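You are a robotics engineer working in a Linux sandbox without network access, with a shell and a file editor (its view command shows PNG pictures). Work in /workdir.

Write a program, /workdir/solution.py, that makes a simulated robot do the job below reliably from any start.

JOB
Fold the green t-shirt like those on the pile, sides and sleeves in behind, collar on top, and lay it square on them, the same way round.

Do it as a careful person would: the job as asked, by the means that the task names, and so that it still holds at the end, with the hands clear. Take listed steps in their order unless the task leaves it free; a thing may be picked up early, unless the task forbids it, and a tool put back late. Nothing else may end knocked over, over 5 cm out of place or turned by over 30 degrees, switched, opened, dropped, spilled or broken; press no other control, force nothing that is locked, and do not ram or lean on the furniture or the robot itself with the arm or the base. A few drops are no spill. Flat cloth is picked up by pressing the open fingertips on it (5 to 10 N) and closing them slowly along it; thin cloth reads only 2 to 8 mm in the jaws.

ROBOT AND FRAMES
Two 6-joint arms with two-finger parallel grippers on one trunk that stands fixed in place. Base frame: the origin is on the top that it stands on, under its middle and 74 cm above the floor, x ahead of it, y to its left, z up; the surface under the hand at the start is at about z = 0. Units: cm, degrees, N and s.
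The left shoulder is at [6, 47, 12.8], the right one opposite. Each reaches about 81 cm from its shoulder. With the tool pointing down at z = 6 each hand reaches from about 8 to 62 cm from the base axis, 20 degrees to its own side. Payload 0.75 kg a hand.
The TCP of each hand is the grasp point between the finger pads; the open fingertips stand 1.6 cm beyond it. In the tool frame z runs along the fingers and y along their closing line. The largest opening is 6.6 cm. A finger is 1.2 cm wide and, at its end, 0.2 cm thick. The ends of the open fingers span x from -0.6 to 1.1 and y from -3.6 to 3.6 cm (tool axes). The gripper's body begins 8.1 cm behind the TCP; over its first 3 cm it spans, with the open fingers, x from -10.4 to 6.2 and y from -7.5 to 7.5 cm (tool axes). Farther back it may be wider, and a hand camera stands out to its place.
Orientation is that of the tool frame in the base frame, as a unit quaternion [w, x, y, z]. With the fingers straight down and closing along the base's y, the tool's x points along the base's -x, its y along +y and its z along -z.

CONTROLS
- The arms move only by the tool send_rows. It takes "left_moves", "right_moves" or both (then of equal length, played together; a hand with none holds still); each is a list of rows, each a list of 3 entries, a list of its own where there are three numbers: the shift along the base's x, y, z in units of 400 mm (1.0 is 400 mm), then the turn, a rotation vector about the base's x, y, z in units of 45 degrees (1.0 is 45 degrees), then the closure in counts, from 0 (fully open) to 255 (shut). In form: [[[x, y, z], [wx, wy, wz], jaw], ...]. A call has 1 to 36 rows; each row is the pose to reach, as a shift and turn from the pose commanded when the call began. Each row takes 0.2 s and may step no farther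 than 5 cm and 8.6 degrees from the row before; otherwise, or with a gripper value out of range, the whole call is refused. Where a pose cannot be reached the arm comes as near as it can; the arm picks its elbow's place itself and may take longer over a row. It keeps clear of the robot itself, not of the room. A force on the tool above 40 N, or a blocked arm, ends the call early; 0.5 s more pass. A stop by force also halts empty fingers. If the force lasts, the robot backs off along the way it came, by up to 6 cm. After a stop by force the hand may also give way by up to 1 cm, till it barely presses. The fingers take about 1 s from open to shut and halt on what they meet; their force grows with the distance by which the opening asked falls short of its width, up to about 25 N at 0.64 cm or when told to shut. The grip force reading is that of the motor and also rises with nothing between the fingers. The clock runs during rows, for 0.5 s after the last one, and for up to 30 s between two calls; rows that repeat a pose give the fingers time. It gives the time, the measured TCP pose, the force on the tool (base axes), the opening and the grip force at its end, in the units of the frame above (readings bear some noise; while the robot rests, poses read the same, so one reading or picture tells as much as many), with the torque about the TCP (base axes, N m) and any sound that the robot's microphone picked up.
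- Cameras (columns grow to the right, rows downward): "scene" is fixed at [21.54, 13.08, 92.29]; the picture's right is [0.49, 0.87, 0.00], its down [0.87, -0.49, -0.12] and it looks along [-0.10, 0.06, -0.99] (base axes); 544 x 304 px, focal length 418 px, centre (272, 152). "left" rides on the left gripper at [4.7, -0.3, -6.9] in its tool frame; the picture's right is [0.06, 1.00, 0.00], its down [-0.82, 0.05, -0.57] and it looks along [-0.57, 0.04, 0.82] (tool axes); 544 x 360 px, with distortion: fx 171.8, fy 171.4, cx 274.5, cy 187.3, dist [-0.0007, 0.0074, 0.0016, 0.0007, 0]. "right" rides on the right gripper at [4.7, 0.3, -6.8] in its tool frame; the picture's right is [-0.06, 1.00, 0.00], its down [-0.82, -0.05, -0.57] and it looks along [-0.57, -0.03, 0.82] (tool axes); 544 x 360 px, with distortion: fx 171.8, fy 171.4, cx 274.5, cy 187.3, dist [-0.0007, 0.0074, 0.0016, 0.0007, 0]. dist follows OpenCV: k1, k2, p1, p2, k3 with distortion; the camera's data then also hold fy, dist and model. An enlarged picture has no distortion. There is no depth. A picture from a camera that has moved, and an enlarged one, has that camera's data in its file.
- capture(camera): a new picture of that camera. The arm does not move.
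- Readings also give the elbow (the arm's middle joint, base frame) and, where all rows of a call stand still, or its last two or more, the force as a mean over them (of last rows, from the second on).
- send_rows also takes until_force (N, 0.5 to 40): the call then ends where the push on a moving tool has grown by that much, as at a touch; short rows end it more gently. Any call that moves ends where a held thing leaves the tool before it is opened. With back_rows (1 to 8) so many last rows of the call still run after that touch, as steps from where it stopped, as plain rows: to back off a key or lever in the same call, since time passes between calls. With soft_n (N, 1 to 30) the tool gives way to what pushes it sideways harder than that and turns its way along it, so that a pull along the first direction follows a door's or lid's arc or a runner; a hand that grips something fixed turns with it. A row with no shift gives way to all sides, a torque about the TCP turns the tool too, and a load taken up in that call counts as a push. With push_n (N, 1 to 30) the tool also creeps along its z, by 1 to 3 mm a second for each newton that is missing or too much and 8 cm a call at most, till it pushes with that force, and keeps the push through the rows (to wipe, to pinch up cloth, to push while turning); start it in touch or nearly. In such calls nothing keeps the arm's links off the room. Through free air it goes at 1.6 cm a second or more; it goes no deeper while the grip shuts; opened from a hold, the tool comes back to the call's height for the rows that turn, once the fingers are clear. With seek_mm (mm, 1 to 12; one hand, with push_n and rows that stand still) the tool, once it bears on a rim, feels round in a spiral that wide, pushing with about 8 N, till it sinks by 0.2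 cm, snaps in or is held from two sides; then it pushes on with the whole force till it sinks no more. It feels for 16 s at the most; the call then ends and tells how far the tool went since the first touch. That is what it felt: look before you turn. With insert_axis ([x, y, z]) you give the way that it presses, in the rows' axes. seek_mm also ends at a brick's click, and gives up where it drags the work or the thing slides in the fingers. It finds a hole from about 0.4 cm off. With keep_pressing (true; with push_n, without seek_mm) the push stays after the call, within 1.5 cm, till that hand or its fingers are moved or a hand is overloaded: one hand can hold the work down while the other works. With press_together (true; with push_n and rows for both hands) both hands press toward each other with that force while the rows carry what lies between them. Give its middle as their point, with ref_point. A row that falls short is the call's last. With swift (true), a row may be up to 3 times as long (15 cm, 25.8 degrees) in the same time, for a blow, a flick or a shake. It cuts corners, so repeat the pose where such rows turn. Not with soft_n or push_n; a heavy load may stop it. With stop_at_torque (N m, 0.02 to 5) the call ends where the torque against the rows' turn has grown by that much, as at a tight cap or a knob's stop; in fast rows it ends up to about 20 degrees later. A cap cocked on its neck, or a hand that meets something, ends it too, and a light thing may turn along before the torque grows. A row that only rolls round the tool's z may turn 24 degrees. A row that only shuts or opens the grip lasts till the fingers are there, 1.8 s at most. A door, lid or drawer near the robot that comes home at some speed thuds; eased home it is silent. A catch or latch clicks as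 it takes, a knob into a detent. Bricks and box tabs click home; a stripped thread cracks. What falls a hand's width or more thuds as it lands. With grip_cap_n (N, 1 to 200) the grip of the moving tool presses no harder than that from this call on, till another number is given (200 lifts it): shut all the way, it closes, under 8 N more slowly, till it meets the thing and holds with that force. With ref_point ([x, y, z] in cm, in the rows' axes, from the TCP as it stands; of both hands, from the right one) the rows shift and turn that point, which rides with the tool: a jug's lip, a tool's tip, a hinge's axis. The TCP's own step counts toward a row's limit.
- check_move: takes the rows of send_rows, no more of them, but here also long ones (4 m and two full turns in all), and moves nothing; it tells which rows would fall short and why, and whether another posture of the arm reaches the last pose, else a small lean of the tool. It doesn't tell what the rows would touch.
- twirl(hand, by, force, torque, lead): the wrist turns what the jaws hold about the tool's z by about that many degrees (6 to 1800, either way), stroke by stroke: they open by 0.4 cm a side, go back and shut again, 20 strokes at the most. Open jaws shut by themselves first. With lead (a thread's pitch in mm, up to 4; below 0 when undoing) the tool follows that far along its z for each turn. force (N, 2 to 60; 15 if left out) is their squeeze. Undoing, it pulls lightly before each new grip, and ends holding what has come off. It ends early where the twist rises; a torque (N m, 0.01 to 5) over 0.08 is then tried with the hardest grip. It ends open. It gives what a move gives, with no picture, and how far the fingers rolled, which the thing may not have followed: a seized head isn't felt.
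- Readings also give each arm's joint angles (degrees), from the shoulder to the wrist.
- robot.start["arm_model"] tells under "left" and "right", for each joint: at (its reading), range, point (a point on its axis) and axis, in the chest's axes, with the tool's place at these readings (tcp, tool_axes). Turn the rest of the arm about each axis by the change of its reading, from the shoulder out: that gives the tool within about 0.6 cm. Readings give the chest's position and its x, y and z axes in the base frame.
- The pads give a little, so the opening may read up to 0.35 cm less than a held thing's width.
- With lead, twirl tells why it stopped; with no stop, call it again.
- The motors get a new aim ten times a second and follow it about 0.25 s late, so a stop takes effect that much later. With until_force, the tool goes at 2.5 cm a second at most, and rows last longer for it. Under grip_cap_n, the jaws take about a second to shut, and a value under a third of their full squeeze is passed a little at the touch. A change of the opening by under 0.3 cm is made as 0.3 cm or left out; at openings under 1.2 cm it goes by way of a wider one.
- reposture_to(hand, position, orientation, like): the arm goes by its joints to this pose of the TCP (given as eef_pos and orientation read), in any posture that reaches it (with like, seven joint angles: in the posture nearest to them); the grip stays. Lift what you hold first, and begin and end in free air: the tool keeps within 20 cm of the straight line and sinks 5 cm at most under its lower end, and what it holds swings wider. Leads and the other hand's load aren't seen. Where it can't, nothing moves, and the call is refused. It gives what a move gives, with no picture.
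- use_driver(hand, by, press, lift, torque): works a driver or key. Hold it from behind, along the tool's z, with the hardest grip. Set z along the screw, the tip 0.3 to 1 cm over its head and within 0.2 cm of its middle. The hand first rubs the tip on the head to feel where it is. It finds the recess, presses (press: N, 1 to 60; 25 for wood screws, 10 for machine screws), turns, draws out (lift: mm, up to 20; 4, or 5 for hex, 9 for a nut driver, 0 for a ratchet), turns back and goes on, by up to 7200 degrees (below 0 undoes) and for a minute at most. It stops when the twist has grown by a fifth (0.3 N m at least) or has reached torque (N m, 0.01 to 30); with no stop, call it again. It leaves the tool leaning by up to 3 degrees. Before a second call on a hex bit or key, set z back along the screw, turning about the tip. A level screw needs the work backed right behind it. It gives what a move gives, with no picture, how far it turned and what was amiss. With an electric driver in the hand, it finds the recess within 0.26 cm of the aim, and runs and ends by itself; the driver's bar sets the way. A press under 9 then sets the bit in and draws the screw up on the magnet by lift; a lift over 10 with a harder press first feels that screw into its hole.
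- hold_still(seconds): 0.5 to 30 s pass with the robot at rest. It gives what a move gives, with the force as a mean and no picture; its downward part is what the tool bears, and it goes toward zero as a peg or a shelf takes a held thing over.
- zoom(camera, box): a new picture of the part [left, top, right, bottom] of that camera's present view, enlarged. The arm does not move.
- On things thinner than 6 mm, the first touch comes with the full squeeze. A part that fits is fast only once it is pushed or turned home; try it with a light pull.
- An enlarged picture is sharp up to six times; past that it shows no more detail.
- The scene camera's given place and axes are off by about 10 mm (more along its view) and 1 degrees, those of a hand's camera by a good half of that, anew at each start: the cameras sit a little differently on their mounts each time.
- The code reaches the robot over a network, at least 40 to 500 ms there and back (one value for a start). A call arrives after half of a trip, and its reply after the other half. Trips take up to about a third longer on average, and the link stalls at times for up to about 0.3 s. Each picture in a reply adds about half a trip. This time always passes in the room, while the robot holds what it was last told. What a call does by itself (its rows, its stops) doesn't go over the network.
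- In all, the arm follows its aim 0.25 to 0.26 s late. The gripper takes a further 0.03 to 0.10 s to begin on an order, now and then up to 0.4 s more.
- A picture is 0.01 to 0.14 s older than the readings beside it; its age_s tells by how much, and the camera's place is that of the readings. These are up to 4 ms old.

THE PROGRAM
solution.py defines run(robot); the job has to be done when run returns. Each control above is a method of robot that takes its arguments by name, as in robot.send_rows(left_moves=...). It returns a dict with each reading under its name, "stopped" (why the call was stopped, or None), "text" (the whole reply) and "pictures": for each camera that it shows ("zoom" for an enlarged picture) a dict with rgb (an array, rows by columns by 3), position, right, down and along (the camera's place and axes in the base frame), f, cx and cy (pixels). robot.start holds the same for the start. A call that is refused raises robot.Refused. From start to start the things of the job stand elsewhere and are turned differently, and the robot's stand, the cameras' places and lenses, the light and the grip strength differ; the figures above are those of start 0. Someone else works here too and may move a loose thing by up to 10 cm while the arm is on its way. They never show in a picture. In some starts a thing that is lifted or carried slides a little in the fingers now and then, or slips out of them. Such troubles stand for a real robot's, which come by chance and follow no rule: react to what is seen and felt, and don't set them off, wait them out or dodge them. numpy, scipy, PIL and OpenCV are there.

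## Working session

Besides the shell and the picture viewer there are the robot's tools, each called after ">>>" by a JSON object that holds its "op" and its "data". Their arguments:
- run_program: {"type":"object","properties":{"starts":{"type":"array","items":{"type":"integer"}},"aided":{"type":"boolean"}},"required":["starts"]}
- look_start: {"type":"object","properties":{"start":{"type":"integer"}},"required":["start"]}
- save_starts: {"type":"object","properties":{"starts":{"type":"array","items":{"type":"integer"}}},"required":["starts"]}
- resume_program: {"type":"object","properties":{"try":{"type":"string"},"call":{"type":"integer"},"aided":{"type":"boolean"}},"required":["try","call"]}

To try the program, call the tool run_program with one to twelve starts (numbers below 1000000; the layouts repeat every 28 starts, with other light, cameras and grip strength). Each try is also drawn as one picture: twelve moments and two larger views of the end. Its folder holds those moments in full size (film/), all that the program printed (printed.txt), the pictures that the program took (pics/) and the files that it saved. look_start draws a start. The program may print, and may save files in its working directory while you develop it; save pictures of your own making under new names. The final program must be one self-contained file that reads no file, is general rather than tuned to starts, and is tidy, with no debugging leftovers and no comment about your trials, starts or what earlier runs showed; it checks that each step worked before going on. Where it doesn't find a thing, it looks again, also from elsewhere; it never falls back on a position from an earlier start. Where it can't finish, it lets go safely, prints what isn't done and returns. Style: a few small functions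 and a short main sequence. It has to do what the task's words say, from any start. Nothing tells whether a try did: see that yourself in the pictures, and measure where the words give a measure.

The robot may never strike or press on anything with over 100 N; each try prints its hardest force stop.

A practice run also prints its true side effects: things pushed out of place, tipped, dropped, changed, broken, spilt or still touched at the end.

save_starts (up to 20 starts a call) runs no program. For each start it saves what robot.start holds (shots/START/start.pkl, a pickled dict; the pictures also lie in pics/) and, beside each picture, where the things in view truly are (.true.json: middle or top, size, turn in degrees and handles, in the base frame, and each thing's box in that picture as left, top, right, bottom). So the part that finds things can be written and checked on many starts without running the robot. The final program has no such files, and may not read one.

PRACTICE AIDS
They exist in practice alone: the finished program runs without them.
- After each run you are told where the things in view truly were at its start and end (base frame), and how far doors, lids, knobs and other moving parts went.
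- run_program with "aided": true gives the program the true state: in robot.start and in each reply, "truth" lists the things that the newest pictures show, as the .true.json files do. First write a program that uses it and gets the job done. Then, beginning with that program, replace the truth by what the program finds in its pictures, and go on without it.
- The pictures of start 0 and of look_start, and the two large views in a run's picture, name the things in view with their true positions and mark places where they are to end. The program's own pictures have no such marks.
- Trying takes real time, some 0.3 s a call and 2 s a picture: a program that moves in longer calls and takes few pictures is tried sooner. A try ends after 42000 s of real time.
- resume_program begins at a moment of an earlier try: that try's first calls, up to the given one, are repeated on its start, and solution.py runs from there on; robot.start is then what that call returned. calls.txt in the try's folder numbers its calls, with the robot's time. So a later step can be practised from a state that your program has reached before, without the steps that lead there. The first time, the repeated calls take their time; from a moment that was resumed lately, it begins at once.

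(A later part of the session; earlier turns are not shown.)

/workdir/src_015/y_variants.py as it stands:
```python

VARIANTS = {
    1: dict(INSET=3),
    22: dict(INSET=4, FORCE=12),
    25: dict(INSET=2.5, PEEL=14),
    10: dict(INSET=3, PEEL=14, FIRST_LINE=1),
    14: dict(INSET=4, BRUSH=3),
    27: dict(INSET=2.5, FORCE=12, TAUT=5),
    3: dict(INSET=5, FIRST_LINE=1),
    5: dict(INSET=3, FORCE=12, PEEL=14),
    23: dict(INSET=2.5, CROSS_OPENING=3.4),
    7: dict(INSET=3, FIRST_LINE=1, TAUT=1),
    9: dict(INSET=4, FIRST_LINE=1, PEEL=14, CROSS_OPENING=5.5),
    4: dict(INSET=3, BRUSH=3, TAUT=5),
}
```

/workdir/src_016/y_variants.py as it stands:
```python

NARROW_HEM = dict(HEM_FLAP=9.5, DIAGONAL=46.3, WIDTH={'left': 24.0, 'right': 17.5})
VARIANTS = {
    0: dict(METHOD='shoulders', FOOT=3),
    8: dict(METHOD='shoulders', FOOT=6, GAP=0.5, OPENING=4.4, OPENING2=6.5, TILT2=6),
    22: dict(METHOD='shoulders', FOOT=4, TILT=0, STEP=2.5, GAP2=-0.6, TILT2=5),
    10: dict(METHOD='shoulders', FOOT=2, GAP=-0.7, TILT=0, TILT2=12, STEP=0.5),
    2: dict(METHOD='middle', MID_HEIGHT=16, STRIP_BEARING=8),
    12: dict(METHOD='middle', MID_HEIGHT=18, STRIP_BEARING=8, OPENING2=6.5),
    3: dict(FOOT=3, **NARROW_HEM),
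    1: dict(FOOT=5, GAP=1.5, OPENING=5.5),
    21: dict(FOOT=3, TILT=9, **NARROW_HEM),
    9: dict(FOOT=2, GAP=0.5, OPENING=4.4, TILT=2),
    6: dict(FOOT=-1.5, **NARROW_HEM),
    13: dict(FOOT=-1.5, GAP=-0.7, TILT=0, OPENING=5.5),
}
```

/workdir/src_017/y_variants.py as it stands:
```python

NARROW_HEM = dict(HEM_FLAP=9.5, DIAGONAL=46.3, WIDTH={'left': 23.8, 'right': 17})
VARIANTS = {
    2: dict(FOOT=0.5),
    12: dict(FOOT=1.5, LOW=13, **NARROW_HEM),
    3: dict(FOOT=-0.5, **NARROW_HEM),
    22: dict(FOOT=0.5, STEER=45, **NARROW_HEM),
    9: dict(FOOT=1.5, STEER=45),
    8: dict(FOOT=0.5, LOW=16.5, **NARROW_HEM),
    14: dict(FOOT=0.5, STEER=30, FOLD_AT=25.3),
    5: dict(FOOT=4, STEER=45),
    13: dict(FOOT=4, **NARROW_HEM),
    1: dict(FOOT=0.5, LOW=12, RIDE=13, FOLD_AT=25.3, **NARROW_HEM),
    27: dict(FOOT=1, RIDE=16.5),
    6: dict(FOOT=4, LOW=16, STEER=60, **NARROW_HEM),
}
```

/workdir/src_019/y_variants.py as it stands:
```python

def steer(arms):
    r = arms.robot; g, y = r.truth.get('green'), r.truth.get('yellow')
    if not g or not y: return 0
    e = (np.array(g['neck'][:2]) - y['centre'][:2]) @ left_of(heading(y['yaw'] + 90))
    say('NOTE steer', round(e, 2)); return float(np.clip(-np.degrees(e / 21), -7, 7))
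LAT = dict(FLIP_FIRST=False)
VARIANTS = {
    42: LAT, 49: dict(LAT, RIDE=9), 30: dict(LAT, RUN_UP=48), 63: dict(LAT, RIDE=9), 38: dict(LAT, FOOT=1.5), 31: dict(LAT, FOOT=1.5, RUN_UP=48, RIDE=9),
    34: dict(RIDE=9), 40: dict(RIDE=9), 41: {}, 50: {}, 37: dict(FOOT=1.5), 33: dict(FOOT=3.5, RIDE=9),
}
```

```bash
cd /workdir; ls; cat build.sh; wc -l src/*; cat src/y_variants.py
```

```text
__pycache__
build.sh
dev
pics
runs
shots
solution.py
src
src_012
src_015
src_016
src_017
src_018
src_019
start0
tools
view
#!/bin/bash
# ./build.sh dev | final
cd /workdir
if [ "$1" = final ]; then cat src/[a-e]_*.py | grep -v '#DBG' > ${2:-solution.py}; else cat src/[a-z]_*.py > ${2:-solution.py}; fi
python3 -m py_compile ${2:-solution.py} && wc -l ${2:-solution.py}
  161 src/a_head.py
  171 src/b_vision.py
  154 src/c_find.py
  226 src/d_motion.py
  281 src/e_steps.py
    3 src/y_variants.py
   56 src/z_dbg.py
 1052 total

MID, DEEP = dict(LOW=12, PEEL_X=43), dict(LOW=10.5, PEEL_X=42)
VARIANTS = {70: {}, 39: {}, 59: {}, 53: {}, 32: {}, 77: MID, 55: MID, 29: MID, 91: MID, 66: MID, 64: DEEP, 45: DEEP}
```

```bash
cd /workdir; cat src/a_head.py; cat src/e_steps.py
```

```text
"""Fold the heaped green t-shirt like those on the pile and lay it square on them.

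The shirt is hung by a sleeve, spread front up between that sleeve and the opposite hem,
hung by one side and laid in an S so that both sides end up behind, and then taken by its
middle and drawn onto the pile, which rolls the hem half under.
"""
import re
from collections import namedtuple

import cv2
import numpy as np
from scipy.ndimage import map_coordinates
from scipy.optimize import least_squares
from scipy.spatial.transform import Rotation

HANDS = ('left', 'right')
SHOULDER = {'left': np.array([6, 47, 12.8]), 'right': np.array([6, -47, 12.8])}
UPPER_ARM, FOREARM, HAND_LENGTH, TCP_TO_TIPS = 30.59, 30.0, 21.57, 1.6
ARM_SAG, SHOULDER_LAG = 4.7e-4, 0.017        # droop in cm for the reach squared, and for the reach
DOWN = Rotation.from_matrix(np.diag([-1., 1, -1]))
FINGERTIP = np.array([0.72, 0.12, 0])       # corner of a shut fingertip that its camera sees
FULL_OPENING = 6.6
HAND_BALLS = np.array([[0, -2, -6.5, 2.2], [0, 2, -6.5, 2.2], [0, -5, -11, 2.8], [0, 5, -11, 2.8], [0, 0, -11, 3],
                       [-8, 0, -11.6, 3], [-4, 0, -12, 2.2], [4.7, 0, -8.8, 2], [0, 0, -16, 3.4]])
ARM_RADII = np.array([3.8, 3.2, 3.2, 3.2, 3.2, 3.5, 4.5])     # from the wrist to the elbow
WALL_X, WALL_Y, POST_RADIUS, MARGIN = 56.5, -62.5, 1.5, 2.2
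BASE_RADIUS, BASE_TOP, SHOULDER_RADIUS, SHOULDER_TOP = 9.5, 6.8, 4.8, 11

CELL = 0.25                                 # top views of the table, in cm
ORIGIN = np.array([-18., -56.])
GRID = ORIGIN + CELL * np.dstack(np.mgrid[:320, :500])
PILE_TOP = 4.1

NARROW, WIDE = 4.4, 5.5                     # openings that gather one ply of the shirt, and two
HEM_FLAP, SHOULDER_FLAP = 8.2, 5.2          # where the side fold leaves the hem's corner and the neck
DIAGONAL, SIDE = 47.0, 43.2                 # spans of the hands, from the hem to the sleeve and to the shoulder
WIDTH = {'left': 22.7, 'right': 19.5}       # cloth between the side folds, at the shoulders and the hem
SLEEVE_SPREAD = (14, 32)                    # where the sleeve is let go
STRIP_BEARING, STRIP_X, STRIP_Y = 6, 10.5, 4
SHIRT_LENGTH, PRINT_AT, FOLD_AT = 46.7, 16.85, 24.7     # from the collar to the hem, the print and the cross fold
INSET, SLACK = 2.3, 0.5                     # the strip is held so far from its edges, and so loosely
HANG = SHIRT_LENGTH - FOLD_AT - WIDE / 2    # from the fingertips to the hem
FOLD_BACK = 11                              # the fingertips end this far behind the pile's middle
FRICTION = 0.6
PEEL_X, LEFT_REACH = 44, 76                 # how far out the held strip can go
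LOW, RIDE, DROP = 13.5, 11.5, 2.8           # its height over the table, over the pile, and where it is let go
LEAD_TURN, LEAD_ASIDE = 3.3, 0.7            # the hands aim so far left, as the drawn shirt trails to their right
ROUNDS = 2
PARK = {'left': np.array([30, 52, 22, -50, 0, 0.]), 'right': np.array([40, -47, 18, 0, 0, 0.])}

Oblong = namedtuple('Oblong', 'middle up length width sticks_out')


class Failed(Exception):
    """A step did not work."""


class Hidden(Failed):
    """A picture does not show what is wanted."""


# ---------------------------------------------------------------- geometry

def unit(v):
    return np.asarray(v, float) / np.linalg.norm(v)


def heading(angle):
    return np.array([np.cos(np.radians(angle)), np.sin(np.radians(angle))])


def bearing(v):
    return np.degrees(np.arctan2(v[1], v[0]))


def wrap(angle, period=360):
    return (angle + period / 2) % period - period / 2


def left_of(v):
    return np.array([-v[1], v[0]])


def turned(v, angle):
    return np.cos(np.radians(angle)) * v + np.sin(np.radians(angle)) * v[..., ::-1] * [-1, 1]


def pose(xy, z, yaw, lean=0, towards=0):
    """The fingertips' x, y, z, the turn about the vertical, and the lean of the fingers towards x and y."""
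    return np.r_[xy[:2], z, yaw, lean * heading(towards)]


def rotation(p):
    p = np.asarray(p, float)
    lean = np.stack([p[..., 5], -p[..., 4], 0 * p[..., 3]], -1)
    return (Rotation.from_rotvec(lean, degrees=True)
            * Rotation.from_rotvec(p[..., 3:4] * [0, 0, 1], degrees=True) * DOWN)


def read_pose(reply, hand, near_yaw=0):
    turn = Rotation.from_quat(np.roll(reply[hand + '_orientation'], -1))
    fingers = turn.apply([0, 0, 1])
    tips = reply[hand + '_eef_pos'] + TCP_TO_TIPS * fingers
    p = pose(tips, tips[2], 0, np.degrees(np.arccos(np.clip(-fingers[2], -1, 1))), bearing(fingers))
    p[3] = near_yaw + wrap(bearing((rotation(p).inv() * turn).apply([1, 0, 0])) * -1 - near_yaw)
    return p


def shifted(p, xy=(0, 0), z=0):
    return p + np.r_[xy, z, 0, 0, 0]


def posture(hand, p):
    """The tool's axes, the wrist's place and distance from the shoulder, and the angle at which the upper arm rises."""
    turn = rotation(p).as_matrix()
    wrist = p[:3] - SHOULDER[hand] - HAND_LENGTH * turn[:, 2]
    span = np.linalg.norm(wrist)
    corner = (UPPER_ARM ** 2 + span ** 2 - FOREARM ** 2) / (2 * UPPER_ARM * span)
    return turn, wrist, span, np.arcsin(wrist[2] / span) + np.arccos(min(corner, 1))


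def arm_shape(hand, p):
    """Balls (x, y, z, radius) that cover a hand and its forearm, and how far the joints are past their limits."""
    turn, wrist, span, rise = posture(hand, p)
    elbow = UPPER_ARM * np.r_[np.cos(rise) * unit(wrist[:2]), np.sin(rise)]
    bend = np.degrees(np.arccos(np.clip(unit(wrist - elbow) @ turn[:, 2], -1, 1)))
    centres = np.vstack([p[:3] + HAND_BALLS[:, :3] @ turn.T, SHOULDER[hand] + np.linspace(wrist, elbow, len(ARM_RADII))])
    return (np.column_stack([centres, np.r_[HAND_BALLS[:, 3], ARM_RADII]]),
            [span - 59, 13 - np.hypot(*wrist[:2]), (bend - 121) / 4, (13 - np.degrees(rise)) / 4])


def strain(poses):
    """By how many cm these poses are out of reach or too near the table, walls, robot or each other."""
    faults, arms = [], []
    for hand, p in poses.items():
        balls, limits = arm_shape(hand, p)
        x, y, z, radius = balls.T
        out = np.linalg.norm(balls[:, :2] - SHOULDER[hand][:2], axis=1)
        gaps = np.array([np.hypot(x, y) - POST_RADIUS, np.hypot(out, np.maximum(z - SHOULDER_TOP, 0)) - SHOULDER_RADIUS,
                         np.hypot(np.maximum(out - BASE_RADIUS, 0), np.maximum(z - BASE_TOP, 0))])
        faults += [limits, x + radius - WALL_X, WALL_Y + radius - y, np.clip(1.4 * p[2], p[2], 7.5) + radius - z,
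                   MARGIN + radius - gaps.min(0)]
        arms.append(balls)
    if len(arms) == 2:
        one, other = arms[0][:, None], arms[1]
        faults.append((one[..., 3] + other[:, 3] + MARGIN - np.linalg.norm((one - other)[..., :3], axis=2)).ravel())
    return np.maximum(np.concatenate(faults), 0)


def cleared(wanted, others=(), change=None):
    """The wanted poses, turned and leant just enough to be free of strain, and that change of their angles."""
    def changed(angles):
        return {h: wanted[h] + np.r_[0, 0, 0, a] for h, a in zip(wanted, angles.reshape(-1, 3))}

    def cost(angles):
        return np.r_[angles / give, 4 * strain(dict(others, **changed(angles)))]

    give = np.tile([18, 30, 30], len(wanted))
    start = 0 * give if change is None else change      # a full turn is added, as the solver's steps are relative
    change = least_squares(lambda angles: cost(angles - 360), start + 360, method='lm', x_scale=give, xtol=2e-4, ftol=1e-4).x - 360
    return changed(change), change

# ---------------------------------------------------------------- the steps

def both(x, z, y, span, lean=0, **options):
    """A leg that holds the cloth between the hands, which lean away from their shoulders."""
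    leg = dict(options)
    for hand, side in zip(HANDS, (1, -1)):
        xy = np.array([x, y + side * span / 2])
        leg[hand] = pose(xy, z, -90 * side, lean, bearing(xy - SHOULDER[hand][:2]))
    return leg


def take_sleeve(arms, near):
    """The left hand takes the sleeve that sticks out of the heap, or that it has let go near a place."""
    for _ in range(4):
        view, (tip, out) = survey(arms, lambda v: find_tip(v, near), 'left', (16, 14), z=1.5)
        if pinch(arms, view, {'left': (tip - 2.5 * out, bearing(-out), 0)}, FULL_OPENING, (0.15, 2)):
            arms.move({'left': shifted(arms.aim['left'], (4, 0), 16)}, {'left': pose((24, 10), 39, -40)})
            return
    raise Failed('the sleeve could not be picked up')


def lay_in_line(arms, shake_up):
    """Hangs the shirt from the left hand and draws it out along the table; to shake it up, heaps it first."""
    def legs(*poses):
        return [{'left': pose(p, *p[2:])} for p in poses]

    if shake_up:
        arms.move(*legs((36, 40, 24, -90), (33, 20, 22, -60), (26, 16, 12, -20), (28, 24, 7, -20), (26, 14, 39, -40)))
    arms.move(*legs((44, -7, 56, -55)), {'rows': 4})
    snap(arms, 'scene', 'hang') #DBG
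    arms.move(*legs((43, 2, 50, -62), (41, 15, 45, -70), (39.5, 28, 38, -80), (38, 39, 30, -85),
                    (38, 50, 19, -90), (38, 59, 3.4, -90)))


def take_hem(arms):
    """The right hand takes the hem near the corner that hangs lowest from the held sleeve."""
    for attempt in range(5):
        lay_in_line(arms, shake_up=attempt > 0)
        try:
            view, (corner, along) = survey(arms, lambda v: find_hem(v, arms.at('left')[:2]), 'right', (34, 10))
            spot = corner + HEM_FLAP * along - 1.7 * left_of(along)
            if pinch(arms, view, {'right': (spot, bearing(along) - 90, 0)}, NARROW, (0.2, 0.58)):
                return
        except Failed as trouble:
            say('NOTE', trouble, getattr(find_hem, 'last', '')) #DBG
            print('Laying the shirt out again:', trouble)
            park(arms, 'right')
    raise Failed('the hem could not be picked up')


def spread(arms):
    """Hangs the shirt between sleeve and hem, draws it flat and lets go of the sleeve."""
    arms.move(both(40, 16.5, 26, DIAGONAL - 2), both(51.5, 35, 14, DIAGONAL - 1, 35), {'rows': 2},
              both(42, 25.5, 13, DIAGONAL - 0.5, 10), both(30, 14.5, 10, DIAGONAL),
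              {'left': pose(SLEEVE_SPREAD, 2.4, -90), 'right': pose(np.subtract(SLEEVE_SPREAD, (0, DIAGONAL)), 8, 90)})
    release(arms, ['left'])
    arms.move({'left': pose((24, 40), 20, -90)}, {'left': PARK['left']})


def take_shoulder(arms):
    """The left hand takes the shoulder on the side where the right one holds the hem."""
    for _ in range(3):
        view, (neck, along) = survey(arms, find_shoulder, 'left', (34, 15))
        spot = neck + SHOULDER_FLAP * along - 1.5 * left_of(along)
        span = np.linalg.norm(spot - view.expected_offset('left', spot) - arms.at('right')[:2])
        say('NOTE span', span.round(1)) #DBG
        if span < SIDE - 8.5:
            raise Failed('the shirt is not spread out')
        if pinch(arms, view, {'left': (spot, wrap(bearing(along) + 45) - 135, 0)}, NARROW, (0.2, 0.8)):
            return
    raise Failed('the shoulder could not be picked up')


def fold_sides(arms, pile_cells):
    """Hangs the shirt by one fold line and lays it down in an S beside the pile, so that both sides lie behind."""
    up = heading(STRIP_BEARING)
    across = left_of(up)
    clear = (pile_cells @ across + np.where(pile_cells[:, 0] < STRIP_X + 6, 6.5, 3)).max()
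    corner = np.array([STRIP_X, max(STRIP_Y, (clear - STRIP_X * across[0]) / across[1])])

    def leg(aside, height, share=0, back=0, span=SIDE, lean=0, **options):
        """Both hands so far aside of the fold line and so high, plus a share of the width for each."""
        for hand, end in zip(HANDS, (1, -1)):
            xy = corner + (SIDE / 2 + end * span / 2 - back) * up + (aside + share * WIDTH[hand]) * across
            options[hand] = pose(xy, height + max(share, 0) * WIDTH[hand], STRIP_BEARING - 90 * (1 + end),
                                 lean * (hand == 'right'), STRIP_BEARING + 90)
        return options

    arms.move(leg(6, 23, span=SIDE - 4), leg(1, 43, span=SIDE - 1), leg(-10, 43, back=3), {'rows': 3}, trust=0)
    snap(arms, 'scene', 'sidehang') #DBG
    arms.move(leg(-9, 35.5, back=3), leg(10, 28.5), leg(-4, 1.9, 1, step=3), leg(0, 0.6, 1, step=3),
              leg(0, 2.5, 0.5, lean=30, step=3), leg(0, 2.9, 0.15, lean=30, step=3),
              leg(0, 1.4, lean=30, step=2), trust=0)
    release(arms, HANDS, NARROW)
    park(arms, *HANDS)


def trail(length, height):
    """How far behind the hands the end of a cloth of this length lies that they drag at this height."""
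    lying = np.linspace(0.01, length - height, 200)
    sag = FRICTION * lying
    i = np.argmin(abs(lying + np.sqrt(height ** 2 + 2 * height * sag) - length))
    return lying[i] + sag[i] * np.arccosh(1 + height / sag[i])


def drop_poses(places, pile):
    """Poses with the fingertips just over the pile, the left hand reaching round the robot's post."""
    turn = bearing(pile.up)
    return cleared({'left': pose(places['left'], PILE_TOP + DROP, turn - 102, 38, turn - 105),
                    'right': pose(places['right'], PILE_TOP + DROP, turn + 80, 22, turn + 180)})[0]


def line(poses, up):
    """Gives legs that lie so far ahead of these poses and so much higher."""
    return lambda ahead, z, step=3: dict(step=step, **{h: shifted(p, ahead * up, z) for h, p in poses.items()})


def midway(poses):
    return np.mean([p[:2] for p in poses.values()], 0)


def apart(poses, span):
    """These poses, moved along the line between them till they are span cm apart."""
    across = unit((poses['left'] - poses['right'])[:2])
    return {h: np.r_[midway(poses) + side * span / 2 * across, poses[h][2:]] for h, side in zip(HANDS, (1, -1))}


def swung(poses, angle, shift, pivot=0):
    """These poses, turned about a pivot that is given from their middle, and then shifted."""
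    centre = midway(poses) + pivot
    return {h: np.r_[centre + shift + turned(p[:2] - centre, angle), p[2], p[3] + angle, turned(p[4:], angle)]
            for h, p in poses.items()}


def hover_over_pile(arms, view, pile, sides):
    """Finds the poses in which the hands are to end, so far to the left of the pile's middle line."""
    arms.set_jaws(HANDS, WIDE, now=False)
    arms.move({'left': pose((26, -2), 20, -100), 'right': pose((28, -32), 20, 70)})
    drops = line_up(arms, view, {h: pile.middle - 3 * pile.up + s * left_of(pile.up) for h, s in sides.items()},
                    lambda places: drop_poses(places, pile), [5])
    say('DROPS', {h: p.round(1).tolist() for h, p in drops.items()}, sides, strain(drops).max().round(2)) #DBG
    arms.move({h: shifted(p, (8, 0), 10) for h, p in drops.items()})
    return swung(drops, LEAD_TURN, (3 - FOLD_BACK) * pile.up + LEAD_ASIDE * left_of(pile.up))


def take_strip(arms, sides):
    """Both hands pinch all plies of the strip on its cross fold, so far to the left of its middle line."""
    for force in (6, 8, 9, 10):
        view, strip = survey(arms, find_strip, 'left', (30, 15), z=1)
        grips = pinch(arms, view, {h: (strip.middle + s * left_of(strip.up), bearing(strip.up) - 90 * np.sign(s), 28)
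                                   for h, s in sides.items()}, WIDE, (0.45 if force < 10 else 0.15, 2), force, above=1.5)
        if grips:
            return {h: np.r_[p[:2], arms.at(h)[2] - 0.4, p[3:]] for h, p in grips.items()}, strip
    raise Failed('the strip could not be picked up')


def follow_pile(arms, drops, pile, before):
    """Legs on the line to the drop poses, which move along with the top of the pile if that has been pushed."""
    push = find_push(before, View(arms.picture('scene'), 'pile', before.z), pile.middle)
    say('NOTE push', push.round(1)) #DBG
    push *= np.interp(np.linalg.norm(push / [1, 1, 4]), [0.7, 1.5, 3, 4], [0, 0.7, 0.7, 1])
    return line(swung(drops, push[2], push[:2], FOLD_BACK * pile.up), turned(pile.up, push[2]))


def roll_hem_under(arms, grips, strip):
    """Lifts the strip's middle and draws it back over the hem; both ends stay on the table and keep the sides in."""
    at, out = line(grips, strip.up), PEEL_X - midway(grips)[0]
    arms.move(at(0.35 * out, 0.55 * LOW), level=True)
    arms.move(at(out, LOW), level=True)
    snap(arms, 'scene', 'lifted') #DBG
    arms.move(at(out - trail(HANG, LOW) - 4.5, LOW), level=True)
    snap(arms, 'scene', 'flipped') #DBG


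def draw_to_pile(arms, drops, pile):
    """Draws the shirt along the table, round the pile's corner, till it is in front of the pile."""
    edge = FOLD_BACK + pile.length / 2
    for room in (5, 4, 3, 2):
        goal = {h: shifted(p, (edge + room) * pile.up, LOW - p[2]) for h, p in drops.items()}
        if np.linalg.norm(goal['left'][:2] - SHOULDER['left'][:2]) < LEFT_REACH:
            break
    corner = midway(drops) + edge * pile.up + pile.width / 2 * left_of(pile.up)
    share = np.clip((midway(arms.aim)[1] - corner[1] - 8) / (midway(arms.aim) - midway(goal))[1], 0.2, 0.8)
    beside = {h: p + share * (goal[h] - p) for h, p in arms.aim.items()}
    arms.move(swung(beside, 0, (max(0, corner[0] + 4.5 - midway(beside)[0]), 0)), goal, level=True)


def draw_onto_pile(arms, drops, pile, before):
    """Draws both halves over the pile's edge till the hem is on top, then lays the fold down and lets go."""
    def leg(height):
        return over(HANG - trail(HANG, height), height - DROP)

    arms.robot.label = 'front' #DBG
    over = follow_pile(arms, drops, pile, before)
    arms.move(over(FOLD_BACK + 6, RIDE - DROP), level=True)
    snap(arms, 'scene', 'edge') #DBG
    arms.move(leg(RIDE), level=True)
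    arms.robot.label = 'ride' #DBG
    over = follow_pile(arms, drops, pile, before)
    arms.move(leg(7), over(0, 0), level=True)
    arms.move(over(0, 0))
    snap(arms, 'scene', 'placed') #DBG
    release(arms, HANDS, 3)
    arms.move({h: shifted(arms.aim[h], (14, 0), 7) for h in HANDS},
              {'left': pose((30, 14), 26, -60), 'right': pose((36, -38), 24, 40)})
    park(arms, *HANDS)


def fold_lengthwise(arms):
    """Makes a strip of the shirt, beside the pile and front up; begins anew where a step fails."""
    view, pile = survey(arms, find_pile, 'right', (16, -22), 'pile', PILE_TOP - 0.6)
    park(arms, 'right')
    sleeve = None
    for _ in range(ROUNDS):
        try:
            take_sleeve(arms, sleeve)
            take_hem(arms)
            sleeve = SLEEVE_SPREAD
            spread(arms)
            take_shoulder(arms)
            sleeve = None
            fold_sides(arms, GRID[view.patch] - view.expected_offset('right', pile.middle))
            strip = survey(arms, find_strip, 'left', (30, 15), z=1)[1]
            say('STRIP', strip) #DBG
            if abs(strip.width - pile.width) > 4 or strip.sticks_out > 3.5:
                raise Failed('the sides are not folded in')
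            return strip
        except Failed as trouble:
            say('NOTE anew:', trouble); snap(arms, 'scene', 'anew') #DBG
            print('Beginning anew:', trouble)
            if arms.holding == {'left'}:
                sleeve = arms.at('left')[:2]
            let_go(arms)
    raise Failed('the sides of the shirt are not folded in')


def lay_on_pile(arms, strip):
    """Folds the strip across on its way onto the pile."""
    before = View(arms.picture('scene'), 'pile', PILE_TOP - 0.6)
    view, pile = survey(arms, find_pile, 'right', (16, -22), 'pile', before.z)
    say('PILE', pile) #DBG
    half = strip.width / 2 - INSET
    end = pile.middle - FOLD_BACK * pile.up - view.expected_offset('right', pile.middle)
    room = next((r for r in np.arange(half, 3, -0.25)
                 if np.linalg.norm(end - r * left_of(pile.up) - SHOULDER['right'][:2]) > BASE_RADIUS + 5), 3)
    sides = {'left': half, 'right': -room}
    drops = hover_over_pile(arms, view, pile, sides)
    park(arms, *HANDS)
    grips, strip = take_strip(arms, sides)
    span = np.linalg.norm((grips['left'] - grips['right'])[:2]) - SLACK
    roll_hem_under(arms, apart(grips, span), strip)
    draw_to_pile(arms, apart(drops, span), pile)
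    draw_onto_pile(arms, apart(drops, span), pile, before)
    return pile


def check_result(arms, pile):
    """The shirt has to be of the pile's size, point the same way and cover it."""
    view, shirt = survey(arms, find_folded, 'right', pile.middle, z=PILE_TOP + 1.5)
    uncovered = clearance(~view.patch)[largest_patch(view.patch | view.layer(view.picture['pile']))].max()
    say('RESULT', shirt, wrap(bearing(shirt.up) - bearing(pile.up)).round(), uncovered) #DBG
    if max(abs(shirt.length - pile.length), abs(shirt.width - pile.width), shirt.sticks_out + 0.5) > 2.5:
        raise Failed('the shirt is on the pile, but not folded to its size')
    if uncovered > 3 or abs(wrap(bearing(shirt.up) - bearing(pile.up))) > 10:
        raise Failed('the shirt does not lie square on the pile')


def run(robot):
    arms = Arms(robot)
    try:
        park(arms, *HANDS)
        for hand in HANDS:
            arms.picture(hand)
        pile = lay_on_pile(arms, fold_lengthwise(arms))
        snap(arms, 'scene', 'end') #DBG
        check_result(arms, pile)
    except Failed as trouble:
        say('FAILED', trouble); snap(arms, 'scene', 'failed') #DBG
        print('Not done:', trouble)
        let_go(arms)
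```

```bash
cd /workdir; cat src/b_vision.py src/c_find.py
```

```text
# ---------------------------------------------------------------- pictures

def colour_masks(rgb):
    """The shirt, the pile, the print's red roof and the dark robot, with the table taken as white."""
    colours = cv2.GaussianBlur(rgb, (3, 3), 0).astype(np.float32) + 6
    palest = colours.min(2)
    white = np.median(colours[palest >= np.percentile(palest[::4, ::4], 92)], 0)
    r, g, b = cv2.split(colours / white)
    shirt, pile = (g > 1.17 * r) & (g > 1.05 * b), (r > 1.5 * b) & (r > g)
    light = np.maximum(r, g)
    return dict(shirt=shirt, pile=pile, roof=(r > 1.7 * g) & (r > 1.7 * b), light=light,
                dark=(light < 0.4) & ~shirt & ~pile)


def project(picture, points):
    d = points - picture['position']
    depth = np.maximum(d @ picture['along'], 1e-3)
    return (picture['cx'] + picture['f'] * (d @ picture['right']) / depth,
            picture['cy'] + picture.get('fy', picture['f']) * (d @ picture['down']) / depth)


def rays(picture, u, v):
    return (np.outer((u - picture['cx']) / picture['f'], picture['right']) + picture['along']
            + np.outer((v - picture['cy']) / picture.get('fy', picture['f']), picture['down']))


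def fingertips(opening):
    return np.array([FINGERTIP * [1, s, 1] + [0, s * opening / 2, 0] for s in (-1, 1)])


def mount_error(picture, at, opening):
    """How far a hand's camera sits from its given place (tool axes), by where the fingertips show."""
    turn, tips = rotation(at), fingertips(opening)
    u, v = project(picture, at[:3] + turn.apply(tips))
    top, found = int(v.mean()) - 30, []
    grey, cloth = picture['light'], picture['shirt']
    for side, left in ((1, int(u.mean()) - 110), (-1, int(u.mean()) + 5)):
        box = np.s_[top:top + 85, left:left + 105]
        low, high = np.percentile(grey[box], [5, 85])
        dark = (grey[box] < low + 0.4 * (high - low)) & ~cloth[box]
        count, labels = cv2.connectedComponents(
            cv2.morphologyEx(dark.astype(np.uint8), cv2.MORPH_OPEN, np.ones((3, 3))))
        if count < 2:
            return None
        rows, columns = np.nonzero(labels == np.bincount(labels[-12:].ravel(), minlength=count)[1:].argmax() + 1)
        outermost = side * columns - 1.2 * rows
        corner = outermost > outermost.max() - 1
        found.append([columns[corner].mean() + left, rows[corner].mean() + top])
    sight = turn.inv().apply(rays(picture, *np.transpose(found)))
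    across = np.eye(3) - np.einsum('ni,nj->nij', sight, sight) / (sight ** 2).sum(1)[:, None, None]
    error = (np.linalg.solve(across.sum(0), np.einsum('nij,nj->i', across, tips))
             - turn.inv().apply(picture['position'] - at[:3]))
    return error if np.linalg.norm(error) < 2.4 else None


def hidden_by_robot(picture):
    """Pixels that show the dark robot, or lie where the camera's own fingers are."""
    width = 21 if 'tips' in picture else 5
    hidden = cv2.morphologyEx(picture['dark'].astype(np.uint8), cv2.MORPH_OPEN, np.ones((width, width)))
    if 'tips' in picture:
        u, v = project(picture, picture['tips'])
        rows, columns = np.indices(hidden.shape)
        below, aside = rows - v.mean(), abs(columns - u.mean()) - abs(u[1] - u[0]) / 2
        hidden |= (below > 0.1 * aside - 5) & (aside > 0.25 * below - 4)
    return cv2.dilate(hidden, np.ones((5, 5))) > 0


def sample(layer, points):
    return map_coordinates(layer.astype(float), ((points - ORIGIN) / CELL).T, order=1, mode='nearest')


def clearance(mask):
    """The distance of each cell from the nearest one outside the mask."""
    return cv2.distanceTransform(mask.astype(np.uint8), cv2.DIST_L2, 5) * CELL


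def largest_patch(mask, convex=False):
    """The largest patch of a mask, with its holes filled."""
    contours, _ = cv2.findContours(mask.astype(np.uint8), cv2.RETR_EXTERNAL, cv2.CHAIN_APPROX_NONE)
    largest = [cv2.convexHull(c) if convex else c for c in sorted(contours, key=cv2.contourArea)[-1:]]
    return cv2.drawContours(np.zeros(mask.shape, np.uint8), largest, -1, 1, -1) > 0


class View:
    """A top view of the shirt or the pile, with the parts that the camera could not see."""

    def __init__(self, picture, thing='shirt', z=0.5, offsets=None):
        self.picture, self.thing, self.z = picture, thing, z
        self.pixels = project(picture, np.dstack([GRID, np.full(GRID.shape[:2], z)]))
        self.hidden = self.layer(hidden_by_robot(picture), outside=1)
        self.coloured = self.layer(picture[thing])
        self.patch = largest_patch(self.coloured | self.layer(picture['roof']) & (clearance(~self.coloured) < 3),
                                   convex=thing == 'pile')
        holes = (self.patch & ~self.coloured & (clearance(self.patch) > 1)).astype(np.uint8)
        self.plain = self.patch & ~largest_patch(cv2.morphologyEx(holes, cv2.MORPH_OPEN, np.ones((5, 5))))
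        self.offsets = [] if offsets is None else offsets

    def layer(self, mask, outside=0):
        u, v = (np.clip(c, -9, 1e4).astype(np.float32) for c in self.pixels)
        return cv2.remap(mask.astype(np.float32), u, v, cv2.INTER_LINEAR, borderValue=outside) > 0.5

    def outline(self):
        """Evenly spaced points round the cloth, anticlockwise."""
        if self.patch.sum() * CELL ** 2 < 60:
            raise Hidden(f'the {self.thing} is not in view')
        contours, _ = cv2.findContours(self.patch.astype(np.uint8), cv2.RETR_EXTERNAL, cv2.CHAIN_APPROX_NONE)
        points = ORIGIN + CELL * contours[0][:, 0, ::-1]
        points = sum(np.roll(points, k, 0) for k in range(-2, 3)) / 5
        way = np.r_[0, np.cumsum(np.linalg.norm(np.diff(points, axis=0), axis=1))]
        return np.column_stack([np.interp(np.arange(0, way[-1], CELL), way, c) for c in points.T])

    def shows(self, points):
        """Which of these points lie clear of everything hidden."""
        return sample(clearance(~self.hidden), points) > 0.8

    def require(self, points, share=0.9):
        if self.shows(points).sum() <= share * len(points):
            raise Hidden(f'the {self.thing} is partly hidden')

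    def expected_offset(self, hand, xy):
        """What to take from a place in this view to get the hand's reading there."""
        weights = [(1 if h == hand else 0.3) / (np.sum((at - xy) ** 2) + 100) for h, at, _ in self.offsets]
        return np.average([o for _, _, o in self.offsets], 0, weights) if weights else np.zeros(2)


def rough_offset(view, close, centre, expected, search):
    """The shift, up to search cm from the expected one, that lays a close view best on a wider one."""
    reach, half = int(search / CELL), int(14 / CELL)
    wide = np.where(view.hidden, 0, np.where(view.plain, 1, -1))
    near = np.where(close.hidden, 0, np.where(close.coloured, 1, -1)) * np.exp(-((GRID - centre) ** 2).sum(2) / 98)

    def cut(layer, middle, size):
        i, j = np.round((middle - ORIGIN) / CELL).astype(int) + 2 * size
        return np.pad(layer, 2 * size)[i - size:i + size, j - size:j + size].astype(np.float32)

    near = cut(near, centre, half)
    score = cv2.matchTemplate(cut(wide, centre + expected, half + reach), near, cv2.TM_CCORR) / max(abs(near).sum(), 1)
    shifts = CELL * (np.dstack(np.indices(score.shape)) - reach)
    best = np.unravel_index(np.argmax(score - 0.25 * (shifts ** 2).sum(2) / search ** 2), score.shape)
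    return expected + shifts[best]


def register(view, picture, expected, search):
    """The place of a hand's fingertips in a view less their read place."""
    pivot = picture['tips'].mean(0)
    close = View(picture, view.thing, view.z)
    start = np.r_[rough_offset(view, close, pivot[:2], expected, search), 0, 0, 0, 0]
    cloth = cv2.medianBlur(picture[view.thing].astype(np.uint8), 5)
    v, u = np.nonzero((cv2.morphologyEx(cloth, cv2.MORPH_GRADIENT, np.ones((3, 3))) > 0) & ~hidden_by_robot(picture))
    sight = rays(picture, u[::5], v[::5])
    distance = cv2.GaussianBlur(clearance(~view.plain) - clearance(view.plain) + CELL * (view.plain - 0.5), (0, 0), 1)

    def spots(error):
        turn = Rotation.from_rotvec(error[3:], degrees=True)
        camera, turned = pivot + error[:3] + turn.apply(picture['position'] - pivot), turn.apply(sight)
        return camera[:2] + turned[:, :2] * (view.z - camera[2]) / np.minimum(turned[:, 2:], -1e-3)

    def misfit(error):
        off = sample(distance, spots(error)) / (0.35 + 0.005 * spread ** 2)
        return np.r_[0.5 * off / np.sqrt(1 + off ** 2), (error - start) / [1, 1, 0.4, 2.5, 2.5, 1.5]]

    spread = np.linalg.norm(spots(start) - start[:2] - pivot[:2], axis=1)
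    used = (spread < 20) & (sample(clearance(~view.hidden), spots(start)) > 1) & (sample(distance, spots(start)) > -2.5)
    if used.sum() < 20:
        return start[:2]
    sight, spread = sight[used], spread[used]
    fit = least_squares(misfit, start, x_scale=[1, 1, 1, 4, 4, 4], max_nfev=20)
    register.last = fit.x, spots(fit.x), start[:2] #DBG
    return fit.x[:2]


# ---------------------------------------------------------------- places on the cloth

def stretch(outline, index, first, last):
    """The part of an outline from first to last cm beyond one of its points."""
    steps = np.arange(round(first / CELL), round(last / CELL), 1 if last > first else -1)
    return outline[(index + steps) % len(outline)]


def fit_line(points):
    """The middle and direction of a row of points, and how far they stray from straight."""
    middle = points.mean(0)
    direction = np.linalg.svd(points - middle, full_matrices=False)[2][0]
    direction *= np.sign(direction @ (points[-1] - points[0]))
    return middle, direction, abs((points - middle) @ left_of(direction)).max()


def bends(outline):
    """By how many degrees an outline turns left at each of its points."""
    span = int(2 / CELL)
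    before, after = outline - np.roll(outline, span, 0), np.roll(outline, -span, 0) - outline
    return wrap(bearing(after.T) - bearing(before.T))


def find_tip(view, near=None):
    """The point that sticks out farthest on the side of a place, or else of the robot, and the way it points."""
    outline, middle = view.outline(), GRID[view.patch].mean(0)
    view.require(outline, 0.7)
    out, towards = outline - middle, 180 if near is None else bearing(near - middle)
    index = np.argmax(np.linalg.norm(out, axis=1) * (abs(wrap(bearing(out.T) - towards)) < 50))
    view.require(stretch(outline, index, -4, 4))
    return outline[index], unit(out[index])


def find_hem(view, sleeve):
    """The hem's corner, farthest from the held sleeve, and the hem's direction from there."""
    outline = view.outline()
    length = np.linalg.norm(outline - sleeve, axis=1)
    index = np.argmax(length + 0.05 * np.minimum(bends(outline), 80))
    view.require(stretch(outline, index, -10, 10))
    middle, along, crooked = fit_line(stretch(outline, index, -1, -8))
    side_middle, side, _ = fit_line(stretch(outline, index, 1, 5))
    angle = wrap(bearing(along) - bearing(side))
    find_hem.last = length[index], angle, crooked, bearing(along) #DBG
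    doubt = np.clip(50.5 - length[index], 0, 2) / 2       # a corner that lies short may be folded under
    if length[index] < 45 or abs(angle - 92) > 25 - 13 * doubt or crooked > 0.5 - 0.2 * doubt or bearing(along) > 142:
        raise Failed('the hem does not lie flat')
    return middle + along * ((side_middle - middle) @ left_of(side)) / (along @ left_of(side)), along


def find_print(view):
    """The middle of the printed house and the direction of its roof, which points to the collar."""
    depth = clearance(view.patch)
    roof = largest_patch((depth > 1.2) & view.layer(view.picture['roof']))
    near = clearance(~roof) < 6.5
    wall = largest_patch((depth > 0.5) & near & ~view.coloured & ~roof)
    if roof.sum() * CELL ** 2 < 3 or wall.sum() * CELL ** 2 < 10:
        view.require(view.outline(), 0.97)
        raise Failed(f'the print on the {view.thing} does not show')
    return GRID[roof | wall].mean(0), unit(GRID[roof].mean(0) - GRID[wall].mean(0))


def find_shoulder(view):
    """Where the collar meets the shoulder seam on the wearer's left, and the seam's direction."""
    outline = view.outline()
    house, up = find_print(view)
    guess = house + 15.5 * up - 5.8 * left_of(up)
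    score = bends(outline) - np.sum((outline - guess) ** 2, 1)
    index = np.argmax(score)
    view.require(stretch(outline, index, -10, 10))
    middle, along, crooked = fit_line(stretch(outline, index, -1.5, -9.5))
    neck = fit_line(stretch(outline, index, 1, 10))[1]
    find_shoulder.last = score[index], wrap(bearing(along) - bearing(up)), crooked, wrap(bearing(neck) - bearing(up)),np.linalg.norm(outline[index]-guess) #DBG
    if score[index] < 20 or crooked > 0.8 or abs(wrap(bearing(neck) - bearing(up) - 90)) > 30:
        raise Failed('the shoulder does not lie flat')
    return middle + along * ((outline[index] - middle) @ along), along


def fit_sides(points, centre, up):
    """The direction of two long edges on either side of a centre, and how far to its left each of them lies."""
    for _ in range(3):
        along, across = (points - centre) @ up, (points - centre) @ left_of(up)
        edges = [across < -3, across > 3]
        if min(edge.sum() for edge in edges) < 10:
            raise Hidden('the edges of the cloth do not show')
        up = unit(up + np.mean([np.polyfit(along[edge], across[edge], 1)[0] for edge in edges]) * left_of(up))
    return up, np.array([np.median((points[edge] - centre) @ left_of(up)) for edge in edges])


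def find_oblong(view, up):
    """The middle, lengthwise direction, length and width of a folded garment, and how far it sticks out of them."""
    outline, centre = view.outline(), GRID[view.patch].mean(0)
    for _ in range(2):
        along = (outline - centre) @ up
        up, sides = fit_sides(outline[abs(along) < 0.36 * np.ptp(along)], centre, up)
    along, across = (outline - centre) @ up, (outline - centre) @ left_of(up) - sides.mean()
    inner = along[abs(across) < 0.4 * np.ptp(sides)]
    ends = np.array([np.percentile(inner[inner < 0], 30), np.percentile(inner[inner > 0], 85)])
    beyond = np.maximum(abs(along - ends.mean()) - np.ptp(ends) / 2, abs(across) - np.ptp(sides) / 2)
    return Oblong(centre + ends.mean() * up + sides.mean() * left_of(up), up, np.ptp(ends), np.ptp(sides), beyond.max())


def find_strip(view):
    """The shirt with its sides folded in, with the middle of the cross fold as its middle."""
    house, up = find_print(view)
    outline = view.outline()
    for _ in range(2):
        fold = house - (FOLD_AT - PRINT_AT) * up
        edges = outline[abs((outline - fold) @ up - 2) < 14]
        view.require(edges, 0.75)
        up, sides = fit_sides(edges[view.shows(edges)], fold, up)
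    middle = fold + sides.mean() * left_of(up)
    beyond = abs((outline - middle) @ left_of(up)) - np.ptp(sides) / 2
    return Oblong(middle, up, np.ptp(outline @ up), np.ptp(sides), beyond.max())


def find_folded(view):
    view.require(view.outline())
    return find_oblong(view, find_print(view)[1])


def find_pile(view):
    """The pile; a dark edge may be its shadow, so that only matters where its shape is odd."""
    pile = find_oblong(view, find_print(view)[1])
    filled = view.patch.sum() * CELL ** 2 / (pile.length * pile.width)
    if filled < 0.93 or abs(pile.width / pile.length - 0.875) > 0.04:
        view.require(view.outline())
    return pile


def find_push(before, view, centre):
    """By how much the top of the pile has shifted, and turned about a centre, between two views of one camera."""
    def top(v):
        return v.coloured & ~v.layer(v.picture['roof'])

    def bare(v):
        return clearance(~v.hidden & ~v.layer(v.picture['shirt'])) > 1

    def misfit(push):
        places = centre + turned(edge - centre - push[:2], -push[2])
        off = np.where(sample(known, places) > 0.5, sample(distance, places) / 0.4, 0.5)
        return np.r_[off / np.sqrt(1 + off ** 2), push / [3, 3, 10]]

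    solid = cv2.morphologyEx(top(view).astype(np.uint8), cv2.MORPH_OPEN, np.ones((3, 3)))
    edge = GRID[(solid > 0) & (clearance(solid) < 1.1 * CELL) & bare(view)]
    known, old = bare(before), top(before)
    distance = cv2.GaussianBlur(clearance(~old) - clearance(old) + CELL * old, (0, 0), 1)
    if len(edge) * CELL < 15:
        return np.zeros(3)
    guesses = [np.array([x, y, angle], float) for x in range(-10, 11) for y in range(-10, 11) for angle in (-14, -7, 0, 7, 14)]
    guess = min(guesses, key=lambda push: np.sum(misfit(push) ** 2))
    fit = least_squares(misfit, guess + 0.01, x_scale=[1, 1, 4], diff_step=None)
    find_push.last = len(edge) * CELL, np.mean(abs(fit.fun[:-3]) < 0.7), np.mean(abs(misfit(np.zeros(3))[:-3]) < 0.7) #DBG
    return fit.x if np.mean(abs(fit.fun[:-3]) < 0.7) > 0.7 else np.zeros(3)
```

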